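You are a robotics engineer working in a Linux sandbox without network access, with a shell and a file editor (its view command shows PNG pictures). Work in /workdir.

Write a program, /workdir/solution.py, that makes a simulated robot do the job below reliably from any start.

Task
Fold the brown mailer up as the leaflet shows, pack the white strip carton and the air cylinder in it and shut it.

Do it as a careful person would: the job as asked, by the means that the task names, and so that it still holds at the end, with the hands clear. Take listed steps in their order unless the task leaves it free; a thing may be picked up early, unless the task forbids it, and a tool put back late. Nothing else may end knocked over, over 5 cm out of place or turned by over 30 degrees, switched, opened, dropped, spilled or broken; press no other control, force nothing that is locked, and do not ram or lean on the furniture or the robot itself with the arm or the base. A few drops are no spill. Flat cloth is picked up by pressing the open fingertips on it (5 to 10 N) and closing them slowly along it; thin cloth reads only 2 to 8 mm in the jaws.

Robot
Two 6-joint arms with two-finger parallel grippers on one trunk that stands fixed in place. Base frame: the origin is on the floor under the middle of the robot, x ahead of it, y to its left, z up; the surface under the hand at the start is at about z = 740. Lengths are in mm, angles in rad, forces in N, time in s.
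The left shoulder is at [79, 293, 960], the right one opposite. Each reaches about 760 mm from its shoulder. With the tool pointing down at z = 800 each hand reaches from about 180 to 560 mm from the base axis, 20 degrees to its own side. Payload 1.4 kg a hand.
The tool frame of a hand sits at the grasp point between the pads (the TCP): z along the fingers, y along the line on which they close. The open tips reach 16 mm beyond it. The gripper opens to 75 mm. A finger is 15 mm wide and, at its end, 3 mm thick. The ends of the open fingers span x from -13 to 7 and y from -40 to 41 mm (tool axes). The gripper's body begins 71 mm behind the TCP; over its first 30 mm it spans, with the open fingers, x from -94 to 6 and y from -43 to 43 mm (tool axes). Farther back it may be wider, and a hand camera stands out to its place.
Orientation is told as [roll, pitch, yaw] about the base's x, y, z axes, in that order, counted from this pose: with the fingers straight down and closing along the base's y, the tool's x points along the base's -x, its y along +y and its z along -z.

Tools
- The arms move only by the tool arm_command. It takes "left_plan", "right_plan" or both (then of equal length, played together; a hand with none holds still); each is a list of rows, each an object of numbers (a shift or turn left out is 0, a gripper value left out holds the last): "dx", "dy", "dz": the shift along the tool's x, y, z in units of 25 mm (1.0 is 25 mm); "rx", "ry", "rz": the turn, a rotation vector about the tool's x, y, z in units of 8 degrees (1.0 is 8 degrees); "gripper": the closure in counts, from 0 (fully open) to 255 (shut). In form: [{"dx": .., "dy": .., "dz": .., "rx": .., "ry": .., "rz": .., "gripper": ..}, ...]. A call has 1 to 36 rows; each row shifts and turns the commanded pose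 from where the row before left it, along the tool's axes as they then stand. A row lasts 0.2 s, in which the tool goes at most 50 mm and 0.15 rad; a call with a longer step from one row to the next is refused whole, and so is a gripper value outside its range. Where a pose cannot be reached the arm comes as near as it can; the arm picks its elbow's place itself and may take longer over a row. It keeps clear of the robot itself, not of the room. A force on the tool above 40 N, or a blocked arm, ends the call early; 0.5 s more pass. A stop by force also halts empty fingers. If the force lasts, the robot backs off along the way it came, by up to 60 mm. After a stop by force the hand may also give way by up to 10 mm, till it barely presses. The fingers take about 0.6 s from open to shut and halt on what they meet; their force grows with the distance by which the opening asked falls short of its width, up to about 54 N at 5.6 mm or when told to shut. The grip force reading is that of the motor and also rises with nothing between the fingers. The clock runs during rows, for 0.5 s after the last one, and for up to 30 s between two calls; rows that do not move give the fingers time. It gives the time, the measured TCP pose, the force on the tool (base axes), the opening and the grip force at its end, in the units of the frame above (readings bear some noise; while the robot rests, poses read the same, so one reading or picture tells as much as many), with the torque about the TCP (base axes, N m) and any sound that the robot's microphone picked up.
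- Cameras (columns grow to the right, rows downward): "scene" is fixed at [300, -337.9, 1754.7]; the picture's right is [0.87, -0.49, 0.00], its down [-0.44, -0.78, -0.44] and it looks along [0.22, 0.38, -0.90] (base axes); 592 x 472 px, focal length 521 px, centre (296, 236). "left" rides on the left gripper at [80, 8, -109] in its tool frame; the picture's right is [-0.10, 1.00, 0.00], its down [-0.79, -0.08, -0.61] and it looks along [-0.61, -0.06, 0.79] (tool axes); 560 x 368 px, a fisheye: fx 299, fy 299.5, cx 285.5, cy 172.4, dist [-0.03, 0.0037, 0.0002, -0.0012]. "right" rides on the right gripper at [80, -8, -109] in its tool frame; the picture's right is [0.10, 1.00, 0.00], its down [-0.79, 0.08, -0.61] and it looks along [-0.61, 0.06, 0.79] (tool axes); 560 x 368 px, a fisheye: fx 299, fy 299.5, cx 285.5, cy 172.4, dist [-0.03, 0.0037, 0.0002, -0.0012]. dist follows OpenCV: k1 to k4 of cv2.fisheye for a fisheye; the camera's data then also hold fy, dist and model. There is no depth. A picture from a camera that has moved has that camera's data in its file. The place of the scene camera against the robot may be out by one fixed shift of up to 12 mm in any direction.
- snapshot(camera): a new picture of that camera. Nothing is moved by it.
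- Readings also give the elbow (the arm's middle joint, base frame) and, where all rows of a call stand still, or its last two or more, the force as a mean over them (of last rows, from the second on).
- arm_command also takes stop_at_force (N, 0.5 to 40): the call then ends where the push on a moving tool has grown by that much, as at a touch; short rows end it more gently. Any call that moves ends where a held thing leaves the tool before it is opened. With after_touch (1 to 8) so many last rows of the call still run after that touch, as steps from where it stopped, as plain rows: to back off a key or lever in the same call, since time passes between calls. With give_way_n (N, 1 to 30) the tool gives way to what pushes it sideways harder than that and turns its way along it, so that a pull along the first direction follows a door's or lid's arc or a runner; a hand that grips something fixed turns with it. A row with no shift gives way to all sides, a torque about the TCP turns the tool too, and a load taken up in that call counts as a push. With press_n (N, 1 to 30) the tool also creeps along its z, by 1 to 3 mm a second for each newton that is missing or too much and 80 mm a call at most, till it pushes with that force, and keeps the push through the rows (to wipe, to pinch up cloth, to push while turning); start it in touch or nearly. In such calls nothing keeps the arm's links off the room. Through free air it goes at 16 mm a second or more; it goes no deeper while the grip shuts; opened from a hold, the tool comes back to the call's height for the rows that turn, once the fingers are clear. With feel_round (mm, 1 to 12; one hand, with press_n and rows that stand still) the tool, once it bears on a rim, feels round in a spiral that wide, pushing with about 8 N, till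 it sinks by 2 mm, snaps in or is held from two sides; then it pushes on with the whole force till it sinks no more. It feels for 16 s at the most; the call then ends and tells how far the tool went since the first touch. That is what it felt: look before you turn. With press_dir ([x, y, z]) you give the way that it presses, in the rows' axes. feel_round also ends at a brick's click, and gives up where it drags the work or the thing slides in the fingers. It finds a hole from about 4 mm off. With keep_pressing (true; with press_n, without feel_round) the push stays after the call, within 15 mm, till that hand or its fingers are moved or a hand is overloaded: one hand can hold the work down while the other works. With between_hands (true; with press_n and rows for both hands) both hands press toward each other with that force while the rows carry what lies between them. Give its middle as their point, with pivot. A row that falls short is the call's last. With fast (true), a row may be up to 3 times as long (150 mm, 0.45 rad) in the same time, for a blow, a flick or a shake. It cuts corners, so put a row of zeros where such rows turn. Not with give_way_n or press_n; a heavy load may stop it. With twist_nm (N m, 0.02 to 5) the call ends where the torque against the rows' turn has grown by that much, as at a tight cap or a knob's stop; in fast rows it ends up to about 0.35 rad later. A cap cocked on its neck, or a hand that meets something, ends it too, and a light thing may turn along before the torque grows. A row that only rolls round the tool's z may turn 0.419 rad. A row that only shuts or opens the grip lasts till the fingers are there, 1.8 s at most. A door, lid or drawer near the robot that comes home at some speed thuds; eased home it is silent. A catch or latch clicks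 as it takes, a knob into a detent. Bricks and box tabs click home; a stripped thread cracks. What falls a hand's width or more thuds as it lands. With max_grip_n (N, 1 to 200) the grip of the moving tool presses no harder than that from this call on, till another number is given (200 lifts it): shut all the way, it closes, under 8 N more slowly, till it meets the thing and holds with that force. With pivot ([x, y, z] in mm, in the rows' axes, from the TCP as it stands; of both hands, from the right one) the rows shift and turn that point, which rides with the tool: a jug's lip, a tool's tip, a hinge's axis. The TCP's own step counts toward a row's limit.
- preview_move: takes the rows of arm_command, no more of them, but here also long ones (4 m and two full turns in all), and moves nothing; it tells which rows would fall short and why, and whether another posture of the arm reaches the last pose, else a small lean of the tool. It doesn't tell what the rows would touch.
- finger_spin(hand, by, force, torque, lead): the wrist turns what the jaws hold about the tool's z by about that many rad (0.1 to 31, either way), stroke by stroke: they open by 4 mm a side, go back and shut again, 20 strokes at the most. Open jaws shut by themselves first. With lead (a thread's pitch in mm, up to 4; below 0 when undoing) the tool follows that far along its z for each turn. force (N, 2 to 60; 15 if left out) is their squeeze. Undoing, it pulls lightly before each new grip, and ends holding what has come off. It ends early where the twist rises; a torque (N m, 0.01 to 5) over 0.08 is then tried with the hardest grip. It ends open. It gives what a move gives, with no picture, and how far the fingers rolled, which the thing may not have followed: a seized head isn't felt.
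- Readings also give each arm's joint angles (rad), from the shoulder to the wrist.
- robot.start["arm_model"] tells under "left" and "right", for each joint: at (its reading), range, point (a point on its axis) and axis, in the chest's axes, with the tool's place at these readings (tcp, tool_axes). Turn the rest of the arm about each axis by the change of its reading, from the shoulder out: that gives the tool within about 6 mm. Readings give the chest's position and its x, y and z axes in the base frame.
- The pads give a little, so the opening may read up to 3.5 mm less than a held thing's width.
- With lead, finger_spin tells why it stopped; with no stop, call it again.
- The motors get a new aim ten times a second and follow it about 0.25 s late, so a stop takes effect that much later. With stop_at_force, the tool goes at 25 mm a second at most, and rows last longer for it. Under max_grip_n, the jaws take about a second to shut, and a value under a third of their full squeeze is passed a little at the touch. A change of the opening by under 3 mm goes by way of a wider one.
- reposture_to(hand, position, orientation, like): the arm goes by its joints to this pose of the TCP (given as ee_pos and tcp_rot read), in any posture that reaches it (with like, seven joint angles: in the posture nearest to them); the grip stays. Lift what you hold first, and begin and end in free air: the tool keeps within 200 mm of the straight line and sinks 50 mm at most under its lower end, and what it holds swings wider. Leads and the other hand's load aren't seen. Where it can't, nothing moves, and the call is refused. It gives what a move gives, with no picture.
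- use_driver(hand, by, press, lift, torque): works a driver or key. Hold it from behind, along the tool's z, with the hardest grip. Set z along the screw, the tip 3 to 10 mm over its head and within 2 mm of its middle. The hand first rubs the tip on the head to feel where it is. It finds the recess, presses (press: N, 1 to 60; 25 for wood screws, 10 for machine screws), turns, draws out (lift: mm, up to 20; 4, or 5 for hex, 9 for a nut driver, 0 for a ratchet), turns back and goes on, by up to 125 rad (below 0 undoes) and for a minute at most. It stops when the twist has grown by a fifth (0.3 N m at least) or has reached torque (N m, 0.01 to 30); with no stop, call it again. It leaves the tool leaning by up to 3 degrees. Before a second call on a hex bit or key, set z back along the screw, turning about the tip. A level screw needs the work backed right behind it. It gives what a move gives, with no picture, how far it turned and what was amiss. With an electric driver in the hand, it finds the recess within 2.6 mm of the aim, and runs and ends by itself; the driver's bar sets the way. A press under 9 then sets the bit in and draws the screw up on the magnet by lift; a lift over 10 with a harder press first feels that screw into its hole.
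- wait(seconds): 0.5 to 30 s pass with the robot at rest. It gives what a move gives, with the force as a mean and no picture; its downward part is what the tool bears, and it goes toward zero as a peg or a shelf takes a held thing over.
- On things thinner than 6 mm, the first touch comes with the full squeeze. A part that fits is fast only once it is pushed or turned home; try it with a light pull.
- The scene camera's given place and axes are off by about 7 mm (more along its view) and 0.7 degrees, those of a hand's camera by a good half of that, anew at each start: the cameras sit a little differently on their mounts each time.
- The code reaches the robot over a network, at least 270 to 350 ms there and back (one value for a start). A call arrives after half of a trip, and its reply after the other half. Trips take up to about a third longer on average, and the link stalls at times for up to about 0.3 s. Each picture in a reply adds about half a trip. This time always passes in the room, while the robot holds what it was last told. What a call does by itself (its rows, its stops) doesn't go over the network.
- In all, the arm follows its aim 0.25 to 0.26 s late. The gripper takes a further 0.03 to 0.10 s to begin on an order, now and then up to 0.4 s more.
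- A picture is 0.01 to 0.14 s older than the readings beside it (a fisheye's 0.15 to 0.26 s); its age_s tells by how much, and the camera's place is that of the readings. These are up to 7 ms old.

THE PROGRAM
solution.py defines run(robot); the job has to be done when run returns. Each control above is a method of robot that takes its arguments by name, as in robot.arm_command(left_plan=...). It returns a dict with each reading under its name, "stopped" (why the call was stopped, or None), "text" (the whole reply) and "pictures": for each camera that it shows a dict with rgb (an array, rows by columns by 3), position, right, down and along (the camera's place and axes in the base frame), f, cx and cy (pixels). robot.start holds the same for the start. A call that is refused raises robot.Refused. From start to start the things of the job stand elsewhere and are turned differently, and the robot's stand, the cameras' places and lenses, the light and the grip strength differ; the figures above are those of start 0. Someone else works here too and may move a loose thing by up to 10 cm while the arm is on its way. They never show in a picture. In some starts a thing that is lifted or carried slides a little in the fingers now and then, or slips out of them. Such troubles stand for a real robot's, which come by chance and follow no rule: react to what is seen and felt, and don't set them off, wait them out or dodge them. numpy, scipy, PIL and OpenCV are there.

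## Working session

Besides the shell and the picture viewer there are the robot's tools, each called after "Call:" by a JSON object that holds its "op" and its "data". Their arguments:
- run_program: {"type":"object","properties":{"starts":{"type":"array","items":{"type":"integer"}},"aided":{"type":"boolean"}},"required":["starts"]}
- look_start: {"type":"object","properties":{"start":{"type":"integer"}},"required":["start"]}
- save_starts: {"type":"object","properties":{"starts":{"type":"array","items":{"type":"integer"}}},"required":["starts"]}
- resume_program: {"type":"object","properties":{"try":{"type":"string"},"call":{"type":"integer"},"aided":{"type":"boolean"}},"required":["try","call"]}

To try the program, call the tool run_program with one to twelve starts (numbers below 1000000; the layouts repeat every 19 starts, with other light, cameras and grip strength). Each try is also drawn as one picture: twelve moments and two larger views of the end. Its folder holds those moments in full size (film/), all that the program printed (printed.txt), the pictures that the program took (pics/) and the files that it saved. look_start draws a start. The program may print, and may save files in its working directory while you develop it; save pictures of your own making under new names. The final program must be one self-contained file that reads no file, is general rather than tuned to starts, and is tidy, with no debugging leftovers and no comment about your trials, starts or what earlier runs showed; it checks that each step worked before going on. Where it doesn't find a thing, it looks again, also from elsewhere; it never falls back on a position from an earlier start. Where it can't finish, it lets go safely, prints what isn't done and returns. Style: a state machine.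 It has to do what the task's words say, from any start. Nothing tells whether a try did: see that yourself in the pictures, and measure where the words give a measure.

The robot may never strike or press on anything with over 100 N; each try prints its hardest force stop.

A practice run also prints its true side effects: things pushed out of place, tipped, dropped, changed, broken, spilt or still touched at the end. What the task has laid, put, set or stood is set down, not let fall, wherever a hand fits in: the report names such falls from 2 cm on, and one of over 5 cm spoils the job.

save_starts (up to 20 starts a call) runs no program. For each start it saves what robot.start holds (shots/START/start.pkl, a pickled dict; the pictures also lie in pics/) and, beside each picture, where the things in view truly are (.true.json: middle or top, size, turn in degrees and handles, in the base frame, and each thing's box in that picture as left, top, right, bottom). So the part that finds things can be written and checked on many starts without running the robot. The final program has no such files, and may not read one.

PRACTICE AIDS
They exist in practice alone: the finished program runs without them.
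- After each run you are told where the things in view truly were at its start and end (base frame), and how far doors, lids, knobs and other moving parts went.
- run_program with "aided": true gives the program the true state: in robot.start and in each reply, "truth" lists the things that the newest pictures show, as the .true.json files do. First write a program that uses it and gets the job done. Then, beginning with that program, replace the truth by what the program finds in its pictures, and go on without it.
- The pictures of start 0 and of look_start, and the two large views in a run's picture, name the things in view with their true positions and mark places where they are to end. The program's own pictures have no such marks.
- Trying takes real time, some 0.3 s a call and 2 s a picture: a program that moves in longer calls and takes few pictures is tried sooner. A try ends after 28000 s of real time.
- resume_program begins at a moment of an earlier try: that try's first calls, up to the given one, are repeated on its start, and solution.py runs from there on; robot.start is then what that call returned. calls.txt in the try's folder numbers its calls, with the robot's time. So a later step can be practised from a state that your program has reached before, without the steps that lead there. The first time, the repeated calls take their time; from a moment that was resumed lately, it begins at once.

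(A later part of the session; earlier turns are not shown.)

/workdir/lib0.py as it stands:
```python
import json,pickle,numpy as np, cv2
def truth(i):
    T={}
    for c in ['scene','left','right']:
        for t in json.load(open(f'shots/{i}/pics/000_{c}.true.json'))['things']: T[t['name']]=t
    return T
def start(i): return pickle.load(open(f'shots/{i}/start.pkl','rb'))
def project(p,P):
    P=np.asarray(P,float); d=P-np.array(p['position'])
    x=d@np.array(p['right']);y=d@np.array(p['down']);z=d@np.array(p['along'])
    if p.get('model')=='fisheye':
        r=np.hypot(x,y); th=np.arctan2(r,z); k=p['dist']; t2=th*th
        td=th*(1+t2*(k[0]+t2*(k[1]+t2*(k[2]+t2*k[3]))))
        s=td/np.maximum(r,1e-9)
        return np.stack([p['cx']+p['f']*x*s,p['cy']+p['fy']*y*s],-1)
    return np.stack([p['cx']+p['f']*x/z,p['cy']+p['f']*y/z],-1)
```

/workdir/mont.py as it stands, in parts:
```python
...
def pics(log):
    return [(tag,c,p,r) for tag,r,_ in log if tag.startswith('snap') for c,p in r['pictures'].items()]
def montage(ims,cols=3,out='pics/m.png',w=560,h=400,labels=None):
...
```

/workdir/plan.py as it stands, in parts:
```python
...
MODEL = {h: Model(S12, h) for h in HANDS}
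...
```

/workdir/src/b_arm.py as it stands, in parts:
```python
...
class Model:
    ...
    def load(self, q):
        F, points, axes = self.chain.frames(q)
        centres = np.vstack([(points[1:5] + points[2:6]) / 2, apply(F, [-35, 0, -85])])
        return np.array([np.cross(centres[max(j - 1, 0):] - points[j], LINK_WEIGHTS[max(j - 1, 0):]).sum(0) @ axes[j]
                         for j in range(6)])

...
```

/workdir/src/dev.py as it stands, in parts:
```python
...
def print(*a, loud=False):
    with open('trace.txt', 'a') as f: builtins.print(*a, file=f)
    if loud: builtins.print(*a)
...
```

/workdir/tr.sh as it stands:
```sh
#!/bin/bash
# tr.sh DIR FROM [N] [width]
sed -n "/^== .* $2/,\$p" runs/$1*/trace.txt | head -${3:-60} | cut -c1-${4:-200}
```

```bash
cd /workdir && ./tr.sh 058_start48 clear_table 32 150; echo; ./tr.sh 058_start52 "pack carton" 150 150 | grep -E "item|fetch:1[012]|pick:2|TROUBLE|set_down|==" | head -70
```

```text
== 37 clear_table t=80 02:06:44
38 overview:11 l(-81,832,305)d(-1,-1,0)F(0,-3,-4)w75
39 overview:12 #15 scene
40 overview:14 l(75,620,305)d(-2,0,-1)F(-0,1,1)w75
   item carton 0.87 (616,-370,15) err(1.4,2.0,0.3)
41 overview:11 l(-81,832,305)d(-1,-2,-1)F(1,-0,-1)w75
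42 overview:12 #16 scene
43 overview:14 l(75,620,305)d(-2,-0,1)F(1,1,2)w75
   item cylinder 0.91 (572,238,-60) err(-10.1,1.6,-0.2)
park carton [ 645. -375.] 50.0
44 pick:9 r(30,-213,100)d(-1,0,3)F(-1,1,0)w75 M(421,-210,17.9)
45 look_at:2 #17 right
   item carton 0.44 (500,-358,126) err(-108.4,42.7,-68.2)
46 stand_asi:9 r(30,-213,260)d(0,-1,-0)F(1,0,0)w75
47 stand_asi:10 r(-288,-261,305)d(1,-1,1)F(1,-1,0)w75 M(421,-210,18.0)
48 overview:11 l(-81,832,305)d(0,-1,-0)F(1,-2,-1)w75
49 overview:12 #18 scene
50 overview:14 l(75,620,305)d(-1,0,-1)F(-0,1,1)w75
   item carton 0.87 (616,-370,15) err(1.4,2.0,0.3)
51 pick:9 r(30,-213,100)d(-0,-0,4)F(-0,1,0)w75 M(421,-210,17.9)
52 look_at:2 #19 right
   item carton 0.45 (509,-369,117) err(-101.6,29.0,-77.2)
53 stand_asi:9 r(30,-213,260)d(2,-1,-2)F(-0,-1,-1)w75
54 stand_asi:10 r(-288,-261,305)d(2,-0,1)F(-0,4,-3)w75 M(421,-210,18.0)
55 overview:11 l(-81,832,305)d(-0,-1,1)F(0,-1,-1)w75
56 overview:12 #20 scene
57 overview:14 l(75,620,305)d(-1,1,0)F(-4,0,-4)w75
   item carton 0.87 (616,-370,15) err(1.4,2.0,0.3)
58 pick:9 r(30,-213,100)d(1,0,4)F(-2,-0,1)w75 M(421,-210,17.9)
59 look_at:2 #21 right
   item carton 0.46 (509,-369,117) err(-101.6,29.0,-77.2)
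60 stand_asi:9 r(30,-213,260)d(2,-1,-1)F(0,-1,-1)w75

== 300 pack carton t=777 02:20:34
304 fetch:10 r(250,-439,32)d(1,2,5)F(0,0,0)w0
305 fetch:11 r(164,-371,20)d(-12,1,-16)F(4,-1,-0)w0 M(400,7,0.5) B=84
306 fetch:12 r(164,-371,90)d(-2,-0,-4)F(-0,-0,-2)w0
   item carton 0.88 (682,-385,50) err(2.4,1.3,0.1)
313 fetch:10 r(247,-439,32)d(2,-1,4)F(-2,-0,0)w0
314 fetch:11 r(161,-370,20)d(-13,3,-17)F(4,-2,0)w0 B=84 RFe=90
315 fetch:12 r(161,-370,90)d(-2,0,-5)F(-1,-1,-2)w0 lid=8
   item carton 0.87 (681,-384,50) err(3.7,1.6,1.1)
320 fetch:10 r(246,-438,32)d(1,-1,5)F(-1,1,0)w0
321 fetch:11 r(160,-369,20)d(-12,2,-17)F(4,-1,0)w0 B=84 RFe=90
322 fetch:12 r(160,-369,90)d(-2,0,-4)F(-1,1,-2)w0 lid=8
   item carton 0.88 (680,-383,48) err(3.6,1.4,-0.4)
327 fetch:10 r(244,-436,32)d(2,-2,4)F(-4,2,2)w0
328 fetch:11 r(158,-367,20)d(-13,3,-17)F(3,-3,-1)w0 B=84 RFe=90
329 fetch:12 r(158,-367,90)d(-2,-1,-5)F(-1,1,-2)w0 lid=8
   item carton 0.88 (680,-383,48) err(3.5,0.1,0.6)
334 fetch:10 r(244,-436,32)d(-0,-3,3)F(-5,1,2)w0
335 fetch:11 r(158,-367,20)d(-12,2,-17)F(4,-2,1)w0 B=84 RFe=90
336 fetch:12 r(158,-367,90)d(-0,0,-4)F(-2,0,-2)w0 lid=8
   item carton 0.88 (679,-382,47) err(3.5,1.0,0.1)
341 fetch:10 r(241,-434,32)d(2,-2,3)F(3,-0,0)w0
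342 fetch:11 r(156,-366,20)d(-12,1,-16)F(4,-2,-2)w0 B=84 RFe=90
343 fetch:12 r(156,-366,90)d(-2,-0,-5)F(-1,1,-1)w0 lid=8
   item carton 0.87 (679,-382,47) err(3.5,1.0,0.1)
TROUBLE 346 pack carton the carton could not be picked up [('pack', 1591), ('transfer', 1157), ('pick', 1124)]
== 349 pack carton t=944 02:24:26
354 fetch:10 r(241,-434,32)d(1,2,2)F(-1,0,-0)w0
355 fetch:11 r(155,-366,20)d(-13,1,-17)F(4,-2,2)w0 M(400,7,0.5) B=84
356 fetch:12 r(155,-366,90)d(-2,-0,-4)F(-1,-0,-1)w0
   item carton 0.87 (678,-382,47) err(3.5,2.3,0.1)
363 fetch:10 r(240,-433,32)d(0,-2,3)F(1,-0,0)w0
364 fetch:11 r(154,-365,20)d(-16,3,-17)F(4,-1,1)w0 B=84 lid=8 RFe=90
365 fetch:12 r(154,-365,90)d(-3,0,-4)F(-0,0,-2)w0
   item carton 0.87 (678,-382,47) err(2.8,1.6,0.1)
370 fetch:10 r(240,-433,32)d(1,-1,4)F(-0,-1,1)w0
371 fetch:11 r(154,-365,20)d(-16,2,-16)F(5,-2,0)w0 B=84 lid=8 RFe=90
372 fetch:12 r(154,-365,90)d(-3,0,-3)F(0,-0,-3)w0
   item carton 0.88 (678,-382,47) err(2.8,1.6,0.1)
377 fetch:10 r(240,-433,32)d(1,-2,5)F(-0,0,0)w0
378 fetch:11 r(154,-365,20)d(-17,3,-16)F(3,-1,0)w0 B=84 lid=8 RFe=90
379 fetch:12 r(154,-365,90)d(-2,0,-3)F(-1,1,-1)w0
   item carton 0.88 (678,-382,47) err(2.8,1.6,0.1)
384 fetch:10 r(240,-433,32)d(1,-1,6)F(0,-0,1)w0
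385 fetch:11 r(154,-365,20)d(-16,3,-16)F(6,-2,-1)w0 B=84 lid=8 RFe=90
386 fetch:12 r(154,-365,90)d(-2,-1,-3)F(-1,-0,-1)w0
   item carton 0.88 (678,-382,47) err(3.4,0.9,0.1)
391 fetch:10 r(240,-433,32)d(-0,-2,6)F(-3,0,-1)w0
392 fetch:11 r(154,-365,20)d(-18,4,-17)F(2,-1,-0)w0 B=84 lid=8 RFe=90
393 fetch:12 r(154,-365,90)d(-3,-0,-1)F(-1,0,-1)w0
   item carton 0.88 (678,-381,47) err(3.9,1.0,0.1)
TROUBLE 396 pack carton the carton could not be picked up [('pack', 1591), ('transfer', 1157), ('pick', 1124)]
== 399 pack carton t=1116 02:28:30
404 fetch:10 r(241,-433,32)d(2,3,4)F(2,-1,1)w0
405 fetch:11 r(154,-365,20)d(-14,3,-16)F(4,-1,1)w0 M(400,7,0.5) B=84
406 fetch:12 r(154,-365,90)d(-2,-0,-5)F(-1,-0,-1)w0
   item carton 0.87 (677,-381,46) err(3.4,0.7,-0.4)
   item carton 0.88 (677,-383,46) err(1.7,-0.7,-0.4)
419 set_down:3 r(7,-20,13)d(-4,-7,-1)F(-0,-1,5)w45 M(400,8,0.5) LFe=90
420 set_down:4 r(7,-20,13)d(-0,-2,3)F(-2,-0,2)w53 M(400,8,0.7) Lt=79
421 set_down:5 r(7,-20,108)d(1,-3,-4)F(-1,-0,-0)w53
```

```bash
cd /workdir && python3 - <<'E'
import pickle,mont,cv2
A=mont.pics(pickle.load(open('runs/058_start48/log.pkl','rb'))); B=mont.pics(pickle.load(open('runs/058_start52/log.pkl','rb')))
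print([(i,p[0],p[1]) for i,p in enumerate(B) if 30<i<60 and p[1]!='scene'], len(B))
k=[i for i,p in enumerate(B) if p[0].startswith('snap 30')][-1]
k2=[i for i,p in enumerate(B) if p[1]=='right' and 'look_at' in p[0]]
ims=[A[17][2]['rgb'],A[18][2]['rgb'],B[k][2]['rgb']]+[B[i][2]['rgb'] for i in k2[:2]]+[B[k2[-1]+1][2]['rgb']]
mont.montage(ims,3,w=600,h=440,labels=['48 hand','48 scene','52 scene','52 hand','52 hand','52 later'])
E
./tr.sh 058_start52 "pack carton" 130 150 | tail -22;  grep -n "item\|park" runs/058_start52/trace.txt | head -5
```

```text
[(49, 'snap 413 look_at:2', 'right'), (50, 'snap 427 look_at:2', 'right'), (52, 'snap 434 look_at:2', 'left'), (53, 'snap 444 look_at:2', 'left')] 73
393 fetch:12 r(154,-365,90)d(-3,-0,-1)F(-1,0,-1)w0
394 stand_asi:9 r(154,-365,260)d(-2,-2,-1)F(-4,0,-2)w0 Lw=1
395 stand_asi:10 r(-173,-546,305)d(-1,-2,1)F(-1,3,-3)w75 LBe=90 LFe=90 Li=100 Lo=90 Lt=79
396 overview:12 #46 scene
   item carton 0.88 (678,-381,47) err(3.9,1.0,0.1)
TROUBLE 396 pack carton the carton could not be picked up [('pack', 1591), ('transfer', 1157), ('pick', 1124)]
pack carton: the carton could not be picked up
397 anchor:6 left(0.4,-0.3,-0.5) t=1114.8
398 anchor:6 right(-0.3,-1.1,0.1) t=1115.9
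399 see:3 #47 scene
   see 0.92 7790 M(393,9,1.0) err(-2.3,-2.1,0.1)
== 399 pack carton t=1116 02:28:30
400 rise:7 l(-45,200,130)d(3,2,1)F(-1,1,2)w75 r(-45,-200,130)d(-1,-3,-0)F(-3,0,-1)w75 RBe=90 RFe=90 Ri=100 Ro=90 Rt=79
401 anchor:6 left(1.6,0.6,1.6) t=1123.6
402 anchor:6 right(-1.3,-1.3,-0.1) t=1124.6
403 fetch:9 r(241,-433,90)d(1,3,3)F(1,-0,2)w0 F=84 lid=8
404 fetch:10 r(241,-433,32)d(2,3,4)F(2,-1,1)w0
405 fetch:11 r(154,-365,20)d(-14,3,-16)F(4,-1,1)w0 M(400,7,0.5) B=84
406 fetch:12 r(154,-365,90)d(-2,-0,-5)F(-1,-0,-1)w0
407 stand_asi:9 l(-45,200,260)d(-1,0,-3)F(-1,-1,-4)w75 M(400,7,1.0) RBe=90
408 stand_asi:10 l(-86,403,305)d(1,-1,-2)F(-2,-1,-3)w75 B=84 RFe=90 Ri=100 Ro=90 Rt=79
409 stand_asi:9 r(154,-365,260)d(0,0,-5)F(-0,1,-0)w0 Lw=1
43:   item carton 0.88 (684,-385,52) err(3.9,1.4,0.6)
45:   item cylinder 0.91 (418,352,-119) err(-8.8,-1.3,-0.4)
46:park cylinder [565. 325.] -25.0
49:   item cylinder 0.91 (418,354,-119) err(-10.1,-2.5,-0.4)
391:   item carton 0.88 (682,-385,50) err(2.4,1.3,0.1)
```

View /workdir/pics/m.png

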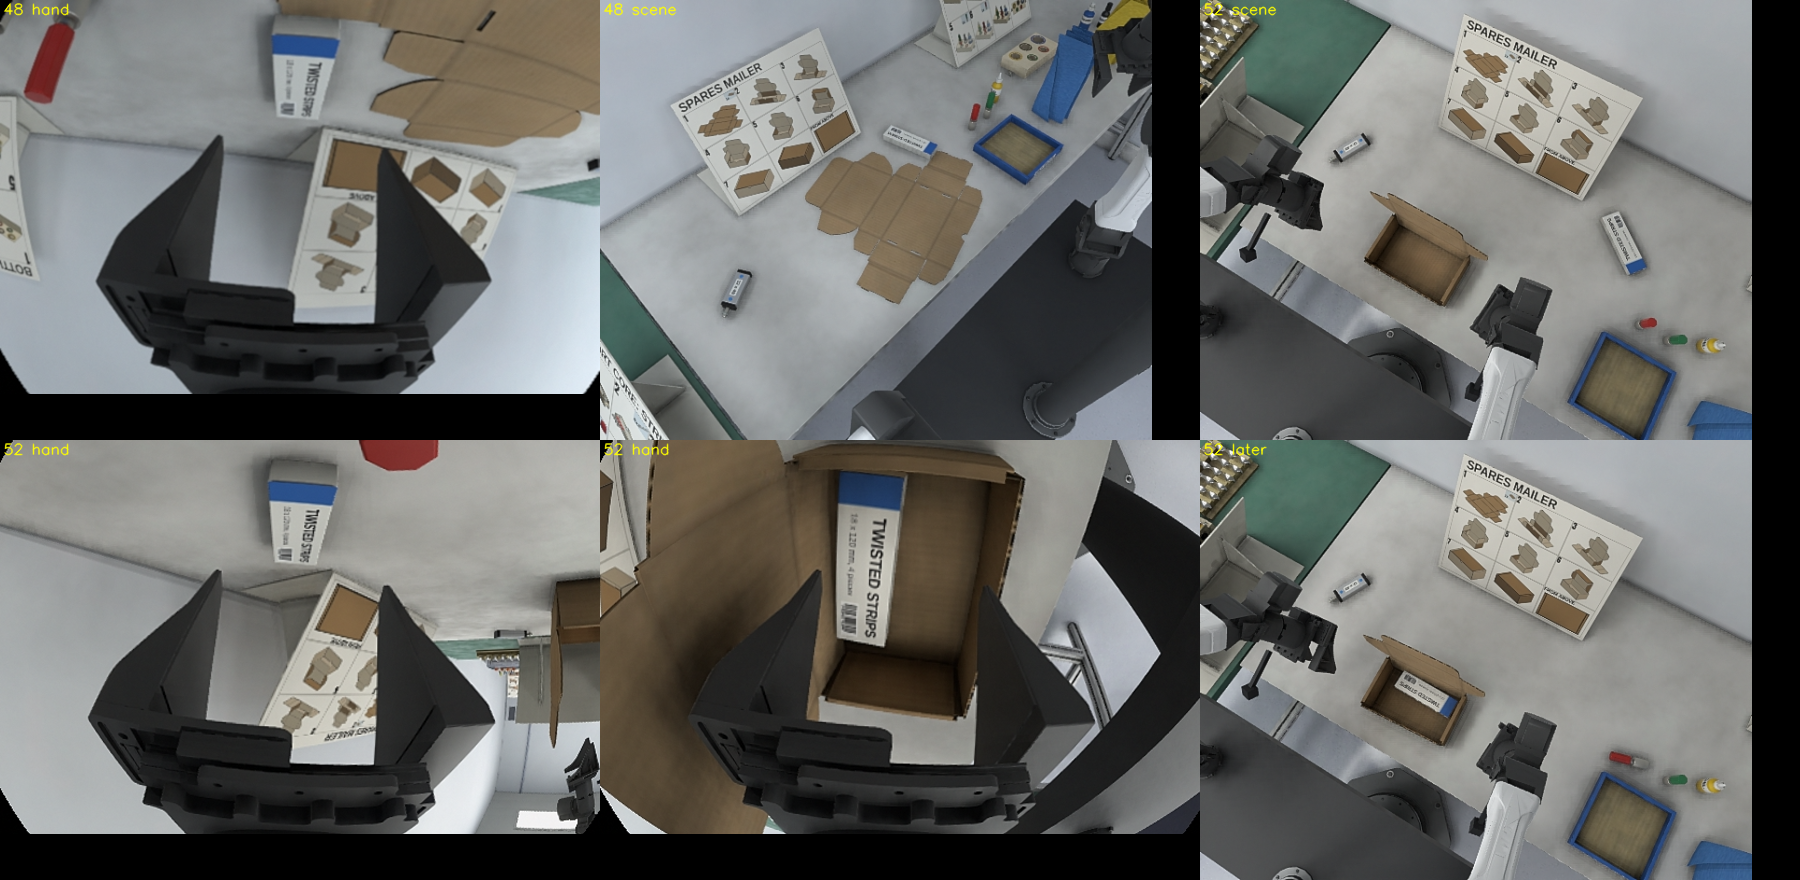

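```bash
cd /workdir && ./tr.sh 058_start51 "pack cylinder" 14 260; grep "item cyl" runs/058_start51/trace.txt | head -2; echo; grep -B9 -A3 "^TROUBLE 353" runs/058_start40/trace.txt | cut -c1-330; echo; grep -B8 -A1 "^TROUBLE 79" runs/058_start45/trace.txt | cut -c1-330; echo; grep -B12 "^TROUBLE 213" runs/058_start44/trace.txt | cut -c1-150; python3 -c "
from plan import *
print(MODEL['left'].chain.lo,MODEL['left'].chain.hi,MODEL['right'].chain.lo,MODEL['right'].chain.hi)"
```

```text
== 320 pack cylinder t=813 02:21:03
321 anchor:6 left(-0.8,0.2,0.4) t=815.9
322 anchor:6 right(-0.3,-0.2,-1.4) t=816.9
323 fetch:9 l(-152,291,89)d(9,-9,4)F(2,-1,-1)w0 M(396,21,4.5) F=83 lid=4 left hand out of reach, approached as far as the arm can: row 6 (row 6: the arm would meet the robot's body; short by 11.0 mm and 0.035 rad)
324 fetch:10 l(-152,291,31)d(7,-9,61)F(0,-0,-0)w0 left hand out of reach, approached as far as the arm can: row 1 (row 1: the arm would meet the robot's body; short by 33.0 mm and 0.035 rad)
TROUBLE 324 pack cylinder a pose is out of the left arm's reach (row 1 (row 1: the arm would meet the robot's body; short by 3 [('pack', 1591), ('transfer', 1157), ('pick', 1107)]
pack cylinder: a pose is out of the left arm's reach (row 1 (row 1: the arm would meet the robot's body; short by 33.0 mm and 0.035 rad))
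325 let_go:6 l(-145,282,92)d(1,-0,-0)F(0,0,-0)w0
326 let_go:6 r(-64,-216,171)d(-1,0,-3)F(-0,1,-1)w0 M(396,21,5.0)
327 stand_asi:9 l(-145,282,92)d(1,-0,-0)F(0,-0,0)w0
328 stand_asi:10 l(-61,394,305)d(1,-2,-3)F(-3,-2,-4)w75 M(396,21,4.6) B=84 F=83
329 stand_asi:9 r(-64,-216,260)d(-1,2,-3)F(-1,-0,-1)w0
330 stand_asi:10 r(-213,-546,305)d(1,6,-0)F(-1,-1,0)w75 M(396,21,5.0) LBe=90 LFe=90 Li=99 Lo=90 Lt=80 Lw=1
331 anchor:6 left(-0.0,-0.1,-1.8) t=833.6
   item cylinder 0.88 (221,334,-95) err(-9.2,1.0,-0.8)

   item cylinder 0.89 (576,323,156) err(-31.8,-4.9,-0.5)
346 pick:18 l(171,309,7)d(9,-0,17)F(-7,-0,4)w74 M(412,12,1.9) Lo=90
347 pick:19 l(171,309,7)d(-1,-1,-4)F(4,-0,0)w32
348 transfer:9 l(171,309,42)d(-16,0,-38)F(-7,0,-0)w32 stopped: stopped in row 2 (left hand): the force on the tool passed its limit at 40 N (the readings are from after the 
349 transfer:19 l(156,309,92)d(20,1,-5)F(9,0,-3)w32 M(412,12,1.8) B=84
350 transfer:20 l(171,309,92)d(14,-1,4)F(-9,-0,-2)w32
351 set_down:3 l(171,309,7)d(4,-2,-2)F(10,-1,2)w32 M(412,12,1.9) Lo=90
352 set_down:4 l(171,309,7)d(5,-2,7)F(3,1,0)w62
353 set_down:5 l(171,309,102)d(1,-1,3)F(7,-1,1)w62 M(412,12,1.8) B=84
TROUBLE 353 pack cylinder a move was cut short (stopped in row 2 (left hand): the force on the tool passed its limit at 40 N ( [('pack', 1591), ('transfer', 1162), ('go', 369)]
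pack cylinder: a move was cut short (stopped in row 2 (left hand): the force on the tool passed its limit at 40 N (the readings are from after the stop); the commanded pose is now the measured one)
354 let_go:6 l(171,309,102)d(-1,-2,2)F(-1,0,-1)w75
355 let_go:6 r(-59,-216,170)d(-2,-0,-2)F(-1,0,-3)w0 M(412,12,2.0) Lt=79

74 overview:11 r(-566,-275,305)d(1,-1,-1)F(1,-0,-0)w75
75 overview:12 #20 scene
76 overview:14 r(-423,-329,305)d(0,-1,1)F(-1,3,-3)w75
   see 0.98 33774 M(319,7,15.6) err(-1.1,-0.3,-0.1)
== 76 turn_blank t=178 02:09:44
77 drag:16 l(185,115,13)d(1,-1,3)F(-0,-0,2)w0 r(0,-135,13)d(2,0,5)F(0,1,1)w0 M(331,8,14.9 t0 z1)
78 drag:17 l(185,115,3)d(-2,1,-1)F(-4,2,4)w0 r(0,-135,3)d(-0,-1,0)F(0,0,6)w0 M(331,8,15.0)
79 drag:18 l(60,172,3)d(11,3,-3)F(2,-0,1)w0 r(94,-137,3)d(-7,-1,0)F(2,1,1)w0 M(337,-7,40.3 t0 z1) stopped: stopped in row 13 (left hand): the force on the tool passed its limit at 40 N (the readings are from after the
TROUBLE 79 turn_blank a move was cut short (stopped in row 13 (left hand): the force on the tool passed its limit at 40 N  [('turn_blank', 1236), ('drag', 1223), ('go', 369)]
turn_blank: a move was cut short (stopped in row 13 (left hand): the force on the tool passed its limit at 40 N (the readings are from after the stop); the commanded pose is now the measured one)

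202 roll_side:21 l(20,78,88)d(1,-1,2)F(-0,1,-3)w57 LFe=88 Li=79 Lo=81 Lt=3
203 roll_side:21 l(20,68,82)d(3,0,2)F(-1,3,1)w55 LBe=90 LFe=91 Li=80 Lo=90 Lt=4
204 roll_side:23 l(20,65,75)d(0,1,-2)F(1,0,1)w52 M(385,4,0.5) LBe=91 LFe=92 Li=92 Lo=91 Lt=6
205 roll_side:23 l(20,64,69)d(-1,2,-3)F(1,1,0)w48 LFe=91 Li=101 Lo=90 Lt=8
206 roll_side:23 l(20,64,62)d(-2,2,-5)F(1,0,1)w45 LBe=90 LFe=90 Li=112
207 roll_side:23 l(22,65,56)d(-4,3,-6)F(1,2,1)w40 Li=121
208 roll_side:23 l(24,69,51)d(-7,4,-6)F(-1,4,2)w35 Li=129
209 roll_side:23 l(26,73,45)d(-7,5,-2)F(1,-1,-0)w30g4 M(385,4,0.4 t0 z1) Li=130 Lt=14 stopped: stopped in row 2 (left hand): the held thing left the t
210 roll_side:23 r(-14,-7,3)d(-11,-7,-6)F(1,3,15)w0 M(385,3,0.3)
211 roll_side:23 l(26,73,45)d(-9,2,-4)F(-3,4,5)w30 M(385,3,0.2)
212 roll_side:23 l(28,79,39)d(-10,6,-0)F(-0,1,1)w23g5 M(385,4,0.5) Li=125 Lt=30 stopped: stopped in row 2 (left hand): the held thing left the tool; t
213 roll_side:23 r(-14,-7,3)d(-4,1,0)F(-1,0,1)w0 M(385,6,0.3) Li=126 Lt=26 stopped: stopped in row 2 (left hand): the held thing left the tool; the co
TROUBLE 213 roll_side left a move was cut short (stopped in row 2 (left hand): the held thing left the tool; the commanded pose [('roll_side', 1555), 
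[-2.6 -1.5  0.  -1.5  0.  -2.1] [3.  2.1 3.1 1.5 3.1 2.1] [-2.6 -1.5  0.  -1.5  0.  -2.1] [3.  2.1 3.1 1.5 3.1 2.1]
```

```bash
cd /workdir && sed -n '/^207 /,/^300 /p' runs/058_start46/trace.txt | grep -vE "stand_asi|anchor|   see" | cut -c1-170 | awk '{ if ($2=="latch:9") {n++; if (n%3!=1) next}; print}' | head -70; for s in 38 39 40 42 43 44 45 50 51 52; do echo -n "$s: "; awk '/^== .*roll_side/{if(n)printf "%d ",n; n=0} /latch:9/{n++} END{print n}' runs/058_start$s/trace.txt; done
```

```text
207 roll_side:21 l(20,69,81)d(1,-1,2)F(1,3,-0)w56 LBe=90 LFe=90 Lo=90 Lt=3
208 roll_side:23 l(20,65,75)d(-0,0,-1)F(0,1,1)w52 LBe=92 LFe=91 Li=85 Lo=91 Lt=4
209 roll_side:23 l(20,64,68)d(-2,3,-5)F(1,1,2)w40 M(379,0,-0.3) LFe=92 Li=104 Lo=90 Lt=7
210 roll_side:23 l(21,63,63)d(-5,5,-8)F(-3,2,2)w36 LBe=90 LFe=90 Li=117 Lt=9
211 roll_side:23 l(24,63,59)d(-8,6,-9)F(0,2,-0)w32g4 B=77 Li=124 Lt=10
212 roll_side:23 l(26,65,54)d(-10,4,-8)F(-0,2,3)w34g5 Li=125 Lt=9
213 roll_side:23 l(29,71,48)d(-12,2,-5)F(-5,5,5)w32g9 B=78 Li=123 Lt=16
214 roll_side:23 l(31,79,41)d(-13,-2,-0)F(-4,4,5)w26g27 M(380,-0,-0.7) F=77 Li=119 Lt=29
215 roll_side:25 l(20,82,34)d(-2,-2,4)F(-3,2,4)w25g19 LBe=89 LFe=89 Li=116 Lt=34
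216 rise:7 r(-45,-200,130)d(-3,1,-4)F(-0,0,-0)w0 M(382,-1,-1.0) B=79 F=78 LBe=90 LFe=90 Lt=36
217 latch:5 l(-38,100,92)d(4,-4,5)F(-0,0,0)w19g34 M(399,-2,-1.0 t4 z5) F=79 Li=119 Lt=41
218 latch:6 l(-38,100,70)d(12,-7,16)F(-2,2,6)w13g29 M(410,-7,0.0 t0 z1) B=80 F=80 Li=124 Lt=47
219 latch:9 l(-38,100,66)d(9,-4,9)F(-0,-0,0)w11g14 M(410,-4,0.8 t1 z2) B=81 F=81 Lt=52 stopped: stopped in row 5 (left hand): the force on the tool passed its limit at 40
TROUBLE 219 roll_side left a move was cut short (stopped in row 5 (left hand): the force on the tool passed its limit at 40 N ( [('roll_side', 1559), ('latch', 1572), ('m
roll_side left: a move was cut short (stopped in row 5 (left hand): the force on the tool passed its limit at 40 N (the readings are from after the stop); the commanded p
220 let_go:6 l(7,96,53)d(-2,2,-3)F(2,0,-1)w75 M(396,-4,6.3) B=79 F=76 LBe=82 LFe=87 Li=73 Lo=56 Lt=26 lid=4
221 let_go:6 r(-60,-214,167)d(-0,-0,-3)F(1,-1,-1)w0 M(396,-5,6.3) flap=-1
228 see:3 #31 scene
== 228 roll_side left t=616 02:16:58
229 rise:7 l(-45,200,130)d(3,0,1)F(4,1,1)w75 r(-45,-200,130)d(-1,-3,3)F(1,-0,-1)w75 RBe=79 RFe=84
232 hold:3 r(-14,-7,17)d(-4,-2,-1)F(-2,-1,1)w0 M(396,-5,6.4) B=79 F=76 lid=4
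233 hold:4 r(-14,-7,3)d(-9,-4,-6)F(1,4,13)w0 M(396,-5,6.2)
234 roll_side:17 l(20,154,99)d(-3,0,-1)F(-1,-0,0)w50
235 roll_side:19 l(20,99,92)d(-1,-2,2)F(1,1,-1)w56 Li=72 Lo=62
236 roll_side:21 l(20,78,88)d(-2,-2,3)F(0,1,0)w57 B=78 LBe=88 LFe=88 Lo=83
237 roll_side:21 l(21,69,81)d(-1,-2,1)F(1,2,-0)w56 LBe=89 LFe=90 Lo=90
238 roll_side:23 l(20,65,75)d(-2,2,-4)F(-0,0,-3)w52 LBe=88 LFe=88 Li=74 Lo=86
239 roll_side:23 l(21,63,70)d(-5,4,-8)F(1,1,-0)w47 Li=83 Lo=85 Lt=29
240 roll_side:23 l(24,62,66)d(-10,5,-11)F(0,1,0)w45 Li=89 Lo=86 Lt=31
241 roll_side:23 l(28,63,62)d(-14,3,-11)F(-2,2,1)w42 LBe=89 LFe=89 Li=93 Lo=89 Lt=32
242 roll_side:23 l(32,67,56)d(-16,3,-11)F(-1,2,2)w36 LFe=90 Li=101 Lt=35
243 roll_side:23 l(35,73,50)d(-16,0,-7)F(-1,0,1)w33 M(396,-6,6.2) Li=105
244 roll_side:23 l(36,81,43)d(-15,-2,-2)F(-3,2,5)w26g17 M(397,-6,5.9) F=77 LFe=89 Li=112 Lt=37
245 roll_side:25 l(20,82,34)d(0,-2,5)F(-3,1,7)w24g12 M(397,-6,5.7) F=78 Lt=39
246 rise:7 r(-45,-200,130)d(-1,-1,-1)F(-3,0,-2)w0 M(397,-7,5.8) B=79 Li=114 Lo=90
247 latch:5 l(-38,100,92)d(2,-5,5)F(-1,-0,0)w18g31 M(409,-7,5.4 t2 z2) F=79 LBe=90 Li=116 Lt=44
248 latch:6 l(-38,100,70)d(13,-9,17)F(-1,1,6)w12g26 M(427,-12,7.2 t1 z2) B=80 F=80 LFe=90 Li=123 Lt=48
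251 latch:9 l(-38,100,66)d(11,-6,5)F(1,0,17)w10g6 M(428,-12,7.4 t1 z2) B=82 F=82 Li=120 Lt=57
254 latch:9 l(-38,100,66)d(8,-4,1)F(1,-1,23)w10 M(427,-13,6.8 t2 z3) B=83 F=83 Li=111 Lt=68
257 latch:9 l(-38,100,66)d(17,-6,8)F(1,-0,0)w9g6 M(438,-8,8.9 t3 z7) Li=110 Lt=70 stopped: stopped in row 10 (left hand): the arm was blocked; the commanded pose is now t
260 latch:9 l(-38,100,66)d(6,2,-0)F(3,1,25)w10g10 M(430,-5,8.1 t3 z3)
263 latch:9 l(-38,100,66)d(4,2,-1)F(2,2,27)w10g26 M(430,-5,8.0 t3 z4)
266 latch:14 l(-38,100,70)d(11,-3,3)F(1,-1,2)w10 M(429,-5,7.2 t2 z5) Li=113 Lt=67 stopped: stopped in row 3 (left hand): the held thing left the tool; the commanded pose 
267 latch:14 l(-38,100,70)d(4,-2,3)F(3,-2,-1)w10 M(420,-5,6.6 t1 z2) Li=110 Lt=70
TROUBLE 267 roll_side left the tabs did not click [('roll_side', 1559), ('latch', 1578)]
roll_side left: the tabs did not click
268 let_go:6 l(-3,100,46)d(-5,4,-7)F(2,-2,-3)w75 M(407,-3,10.9) B=79 F=76 LBe=82 LFe=86 Li=67 Lo=54 Lt=41
269 let_go:6 r(-56,-215,171)d(-1,-0,-2)F(0,2,-3)w0 M(407,-4,10.9)
276 see:3 #32 scene
== 276 roll_side left t=724 02:18:52
277 rise:7 l(-45,200,130)d(1,3,2)F(-1,0,-0)w75 r(-45,-200,130)d(-1,-3,-3)F(-5,0,-0)w75 RBe=78 RFe=84
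278 slide:4 r(-64,0,38)d(2,3,3)F(-1,-0,1)w40 B=79 F=76 lid=4
279 slide:5 r(-64,0,38)d(3,2,3)F(1,-0,2)w2g58 M(409,-4,10.6) B=76 F=81 Lo=51 Lt=40
280 slide:8 r(-88,30,38)d(8,-6,3)F(-3,-3,-0)w2g58 M(387,5,1.4 t0 z1) right hand out of reach, approached as far as the arm can: row 4 (row 4: the arm would meet the other
281 slide:10 r(-64,0,38)d(7,-3,3)F(-1,-2,0)w40 M(387,5,1.4) F=76 right hand out of reach, approached as far as the arm can: row 1 (row 1: the arm would meet the other arm
282 slide:10 r(-64,0,38)d(7,-3,3)F(0,-2,-0)w40 right hand out of reach, approached as far as the arm can: row 1 (row 1: the arm would meet the other arm; short by 6.0 mm 
283 slide:11 r(-115,0,100)d(2,-2,-1)F(3,5,0)w40
284 rise:7 l(-45,200,130)d(-1,-0,-0)F(-1,1,-2)w75 r(-45,-200,130)d(5,1,-0)F(4,1,0)w40 M(387,5,1.0)
285 see:3 #33 scene
288 hold:3 r(-14,-7,17)d(-1,-0,-0)F(-3,-2,1)w0 M(387,5,1.4) B=76 F=76 lid=4
289 hold:4 r(-14,-7,3)d(-9,-3,-7)F(1,2,13)w0 M(387,4,1.4)
290 roll_side:17 l(20,154,99)d(-1,2,-0)F(-2,-1,2)w50 Lw=1
291 roll_side:19 l(20,99,92)d(-1,-3,0)F(1,1,1)w56 Lo=63
292 roll_side:21 l(20,78,88)d(-2,-3,1)F(3,2,-3)w57 LBe=87 LFe=87 Lo=83
293 roll_side:21 l(22,69,82)d(-2,-1,-3)F(1,2,-1)w55 LBe=90 LFe=89 Lo=89
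294 roll_side:23 l(20,65,75)d(-2,2,-6)F(0,2,-1)w53 LBe=88 LFe=88 Lo=86 Lt=39
295 roll_side:23 l(21,63,71)d(-5,3,-8)F(0,2,-2)w48 M(386,4,1.4) Li=71 Lt=40
296 roll_side:23 l(24,63,67)d(-9,4,-13)F(1,1,-0)w44 Li=80 Lo=87 Lt=43
297 roll_side:23 l(27,64,63)d(-14,4,-14)F(-0,2,-1)w41 M(386,4,1.3) LBe=89 LFe=89 Li=84 Lo=88 Lt=44
298 roll_side:23 l(32,67,58)d(-17,3,-13)F(-2,2,2)w37 Li=91 Lt=43
38: 13 4 0
39: 11 5 0
40: 14 4 0
42: 11 6 0
43: 13 5 0
44: 10 6 0
45: 11 5 0
50: 10 3 0
51: 10 4 0
52: 13 5 0
```

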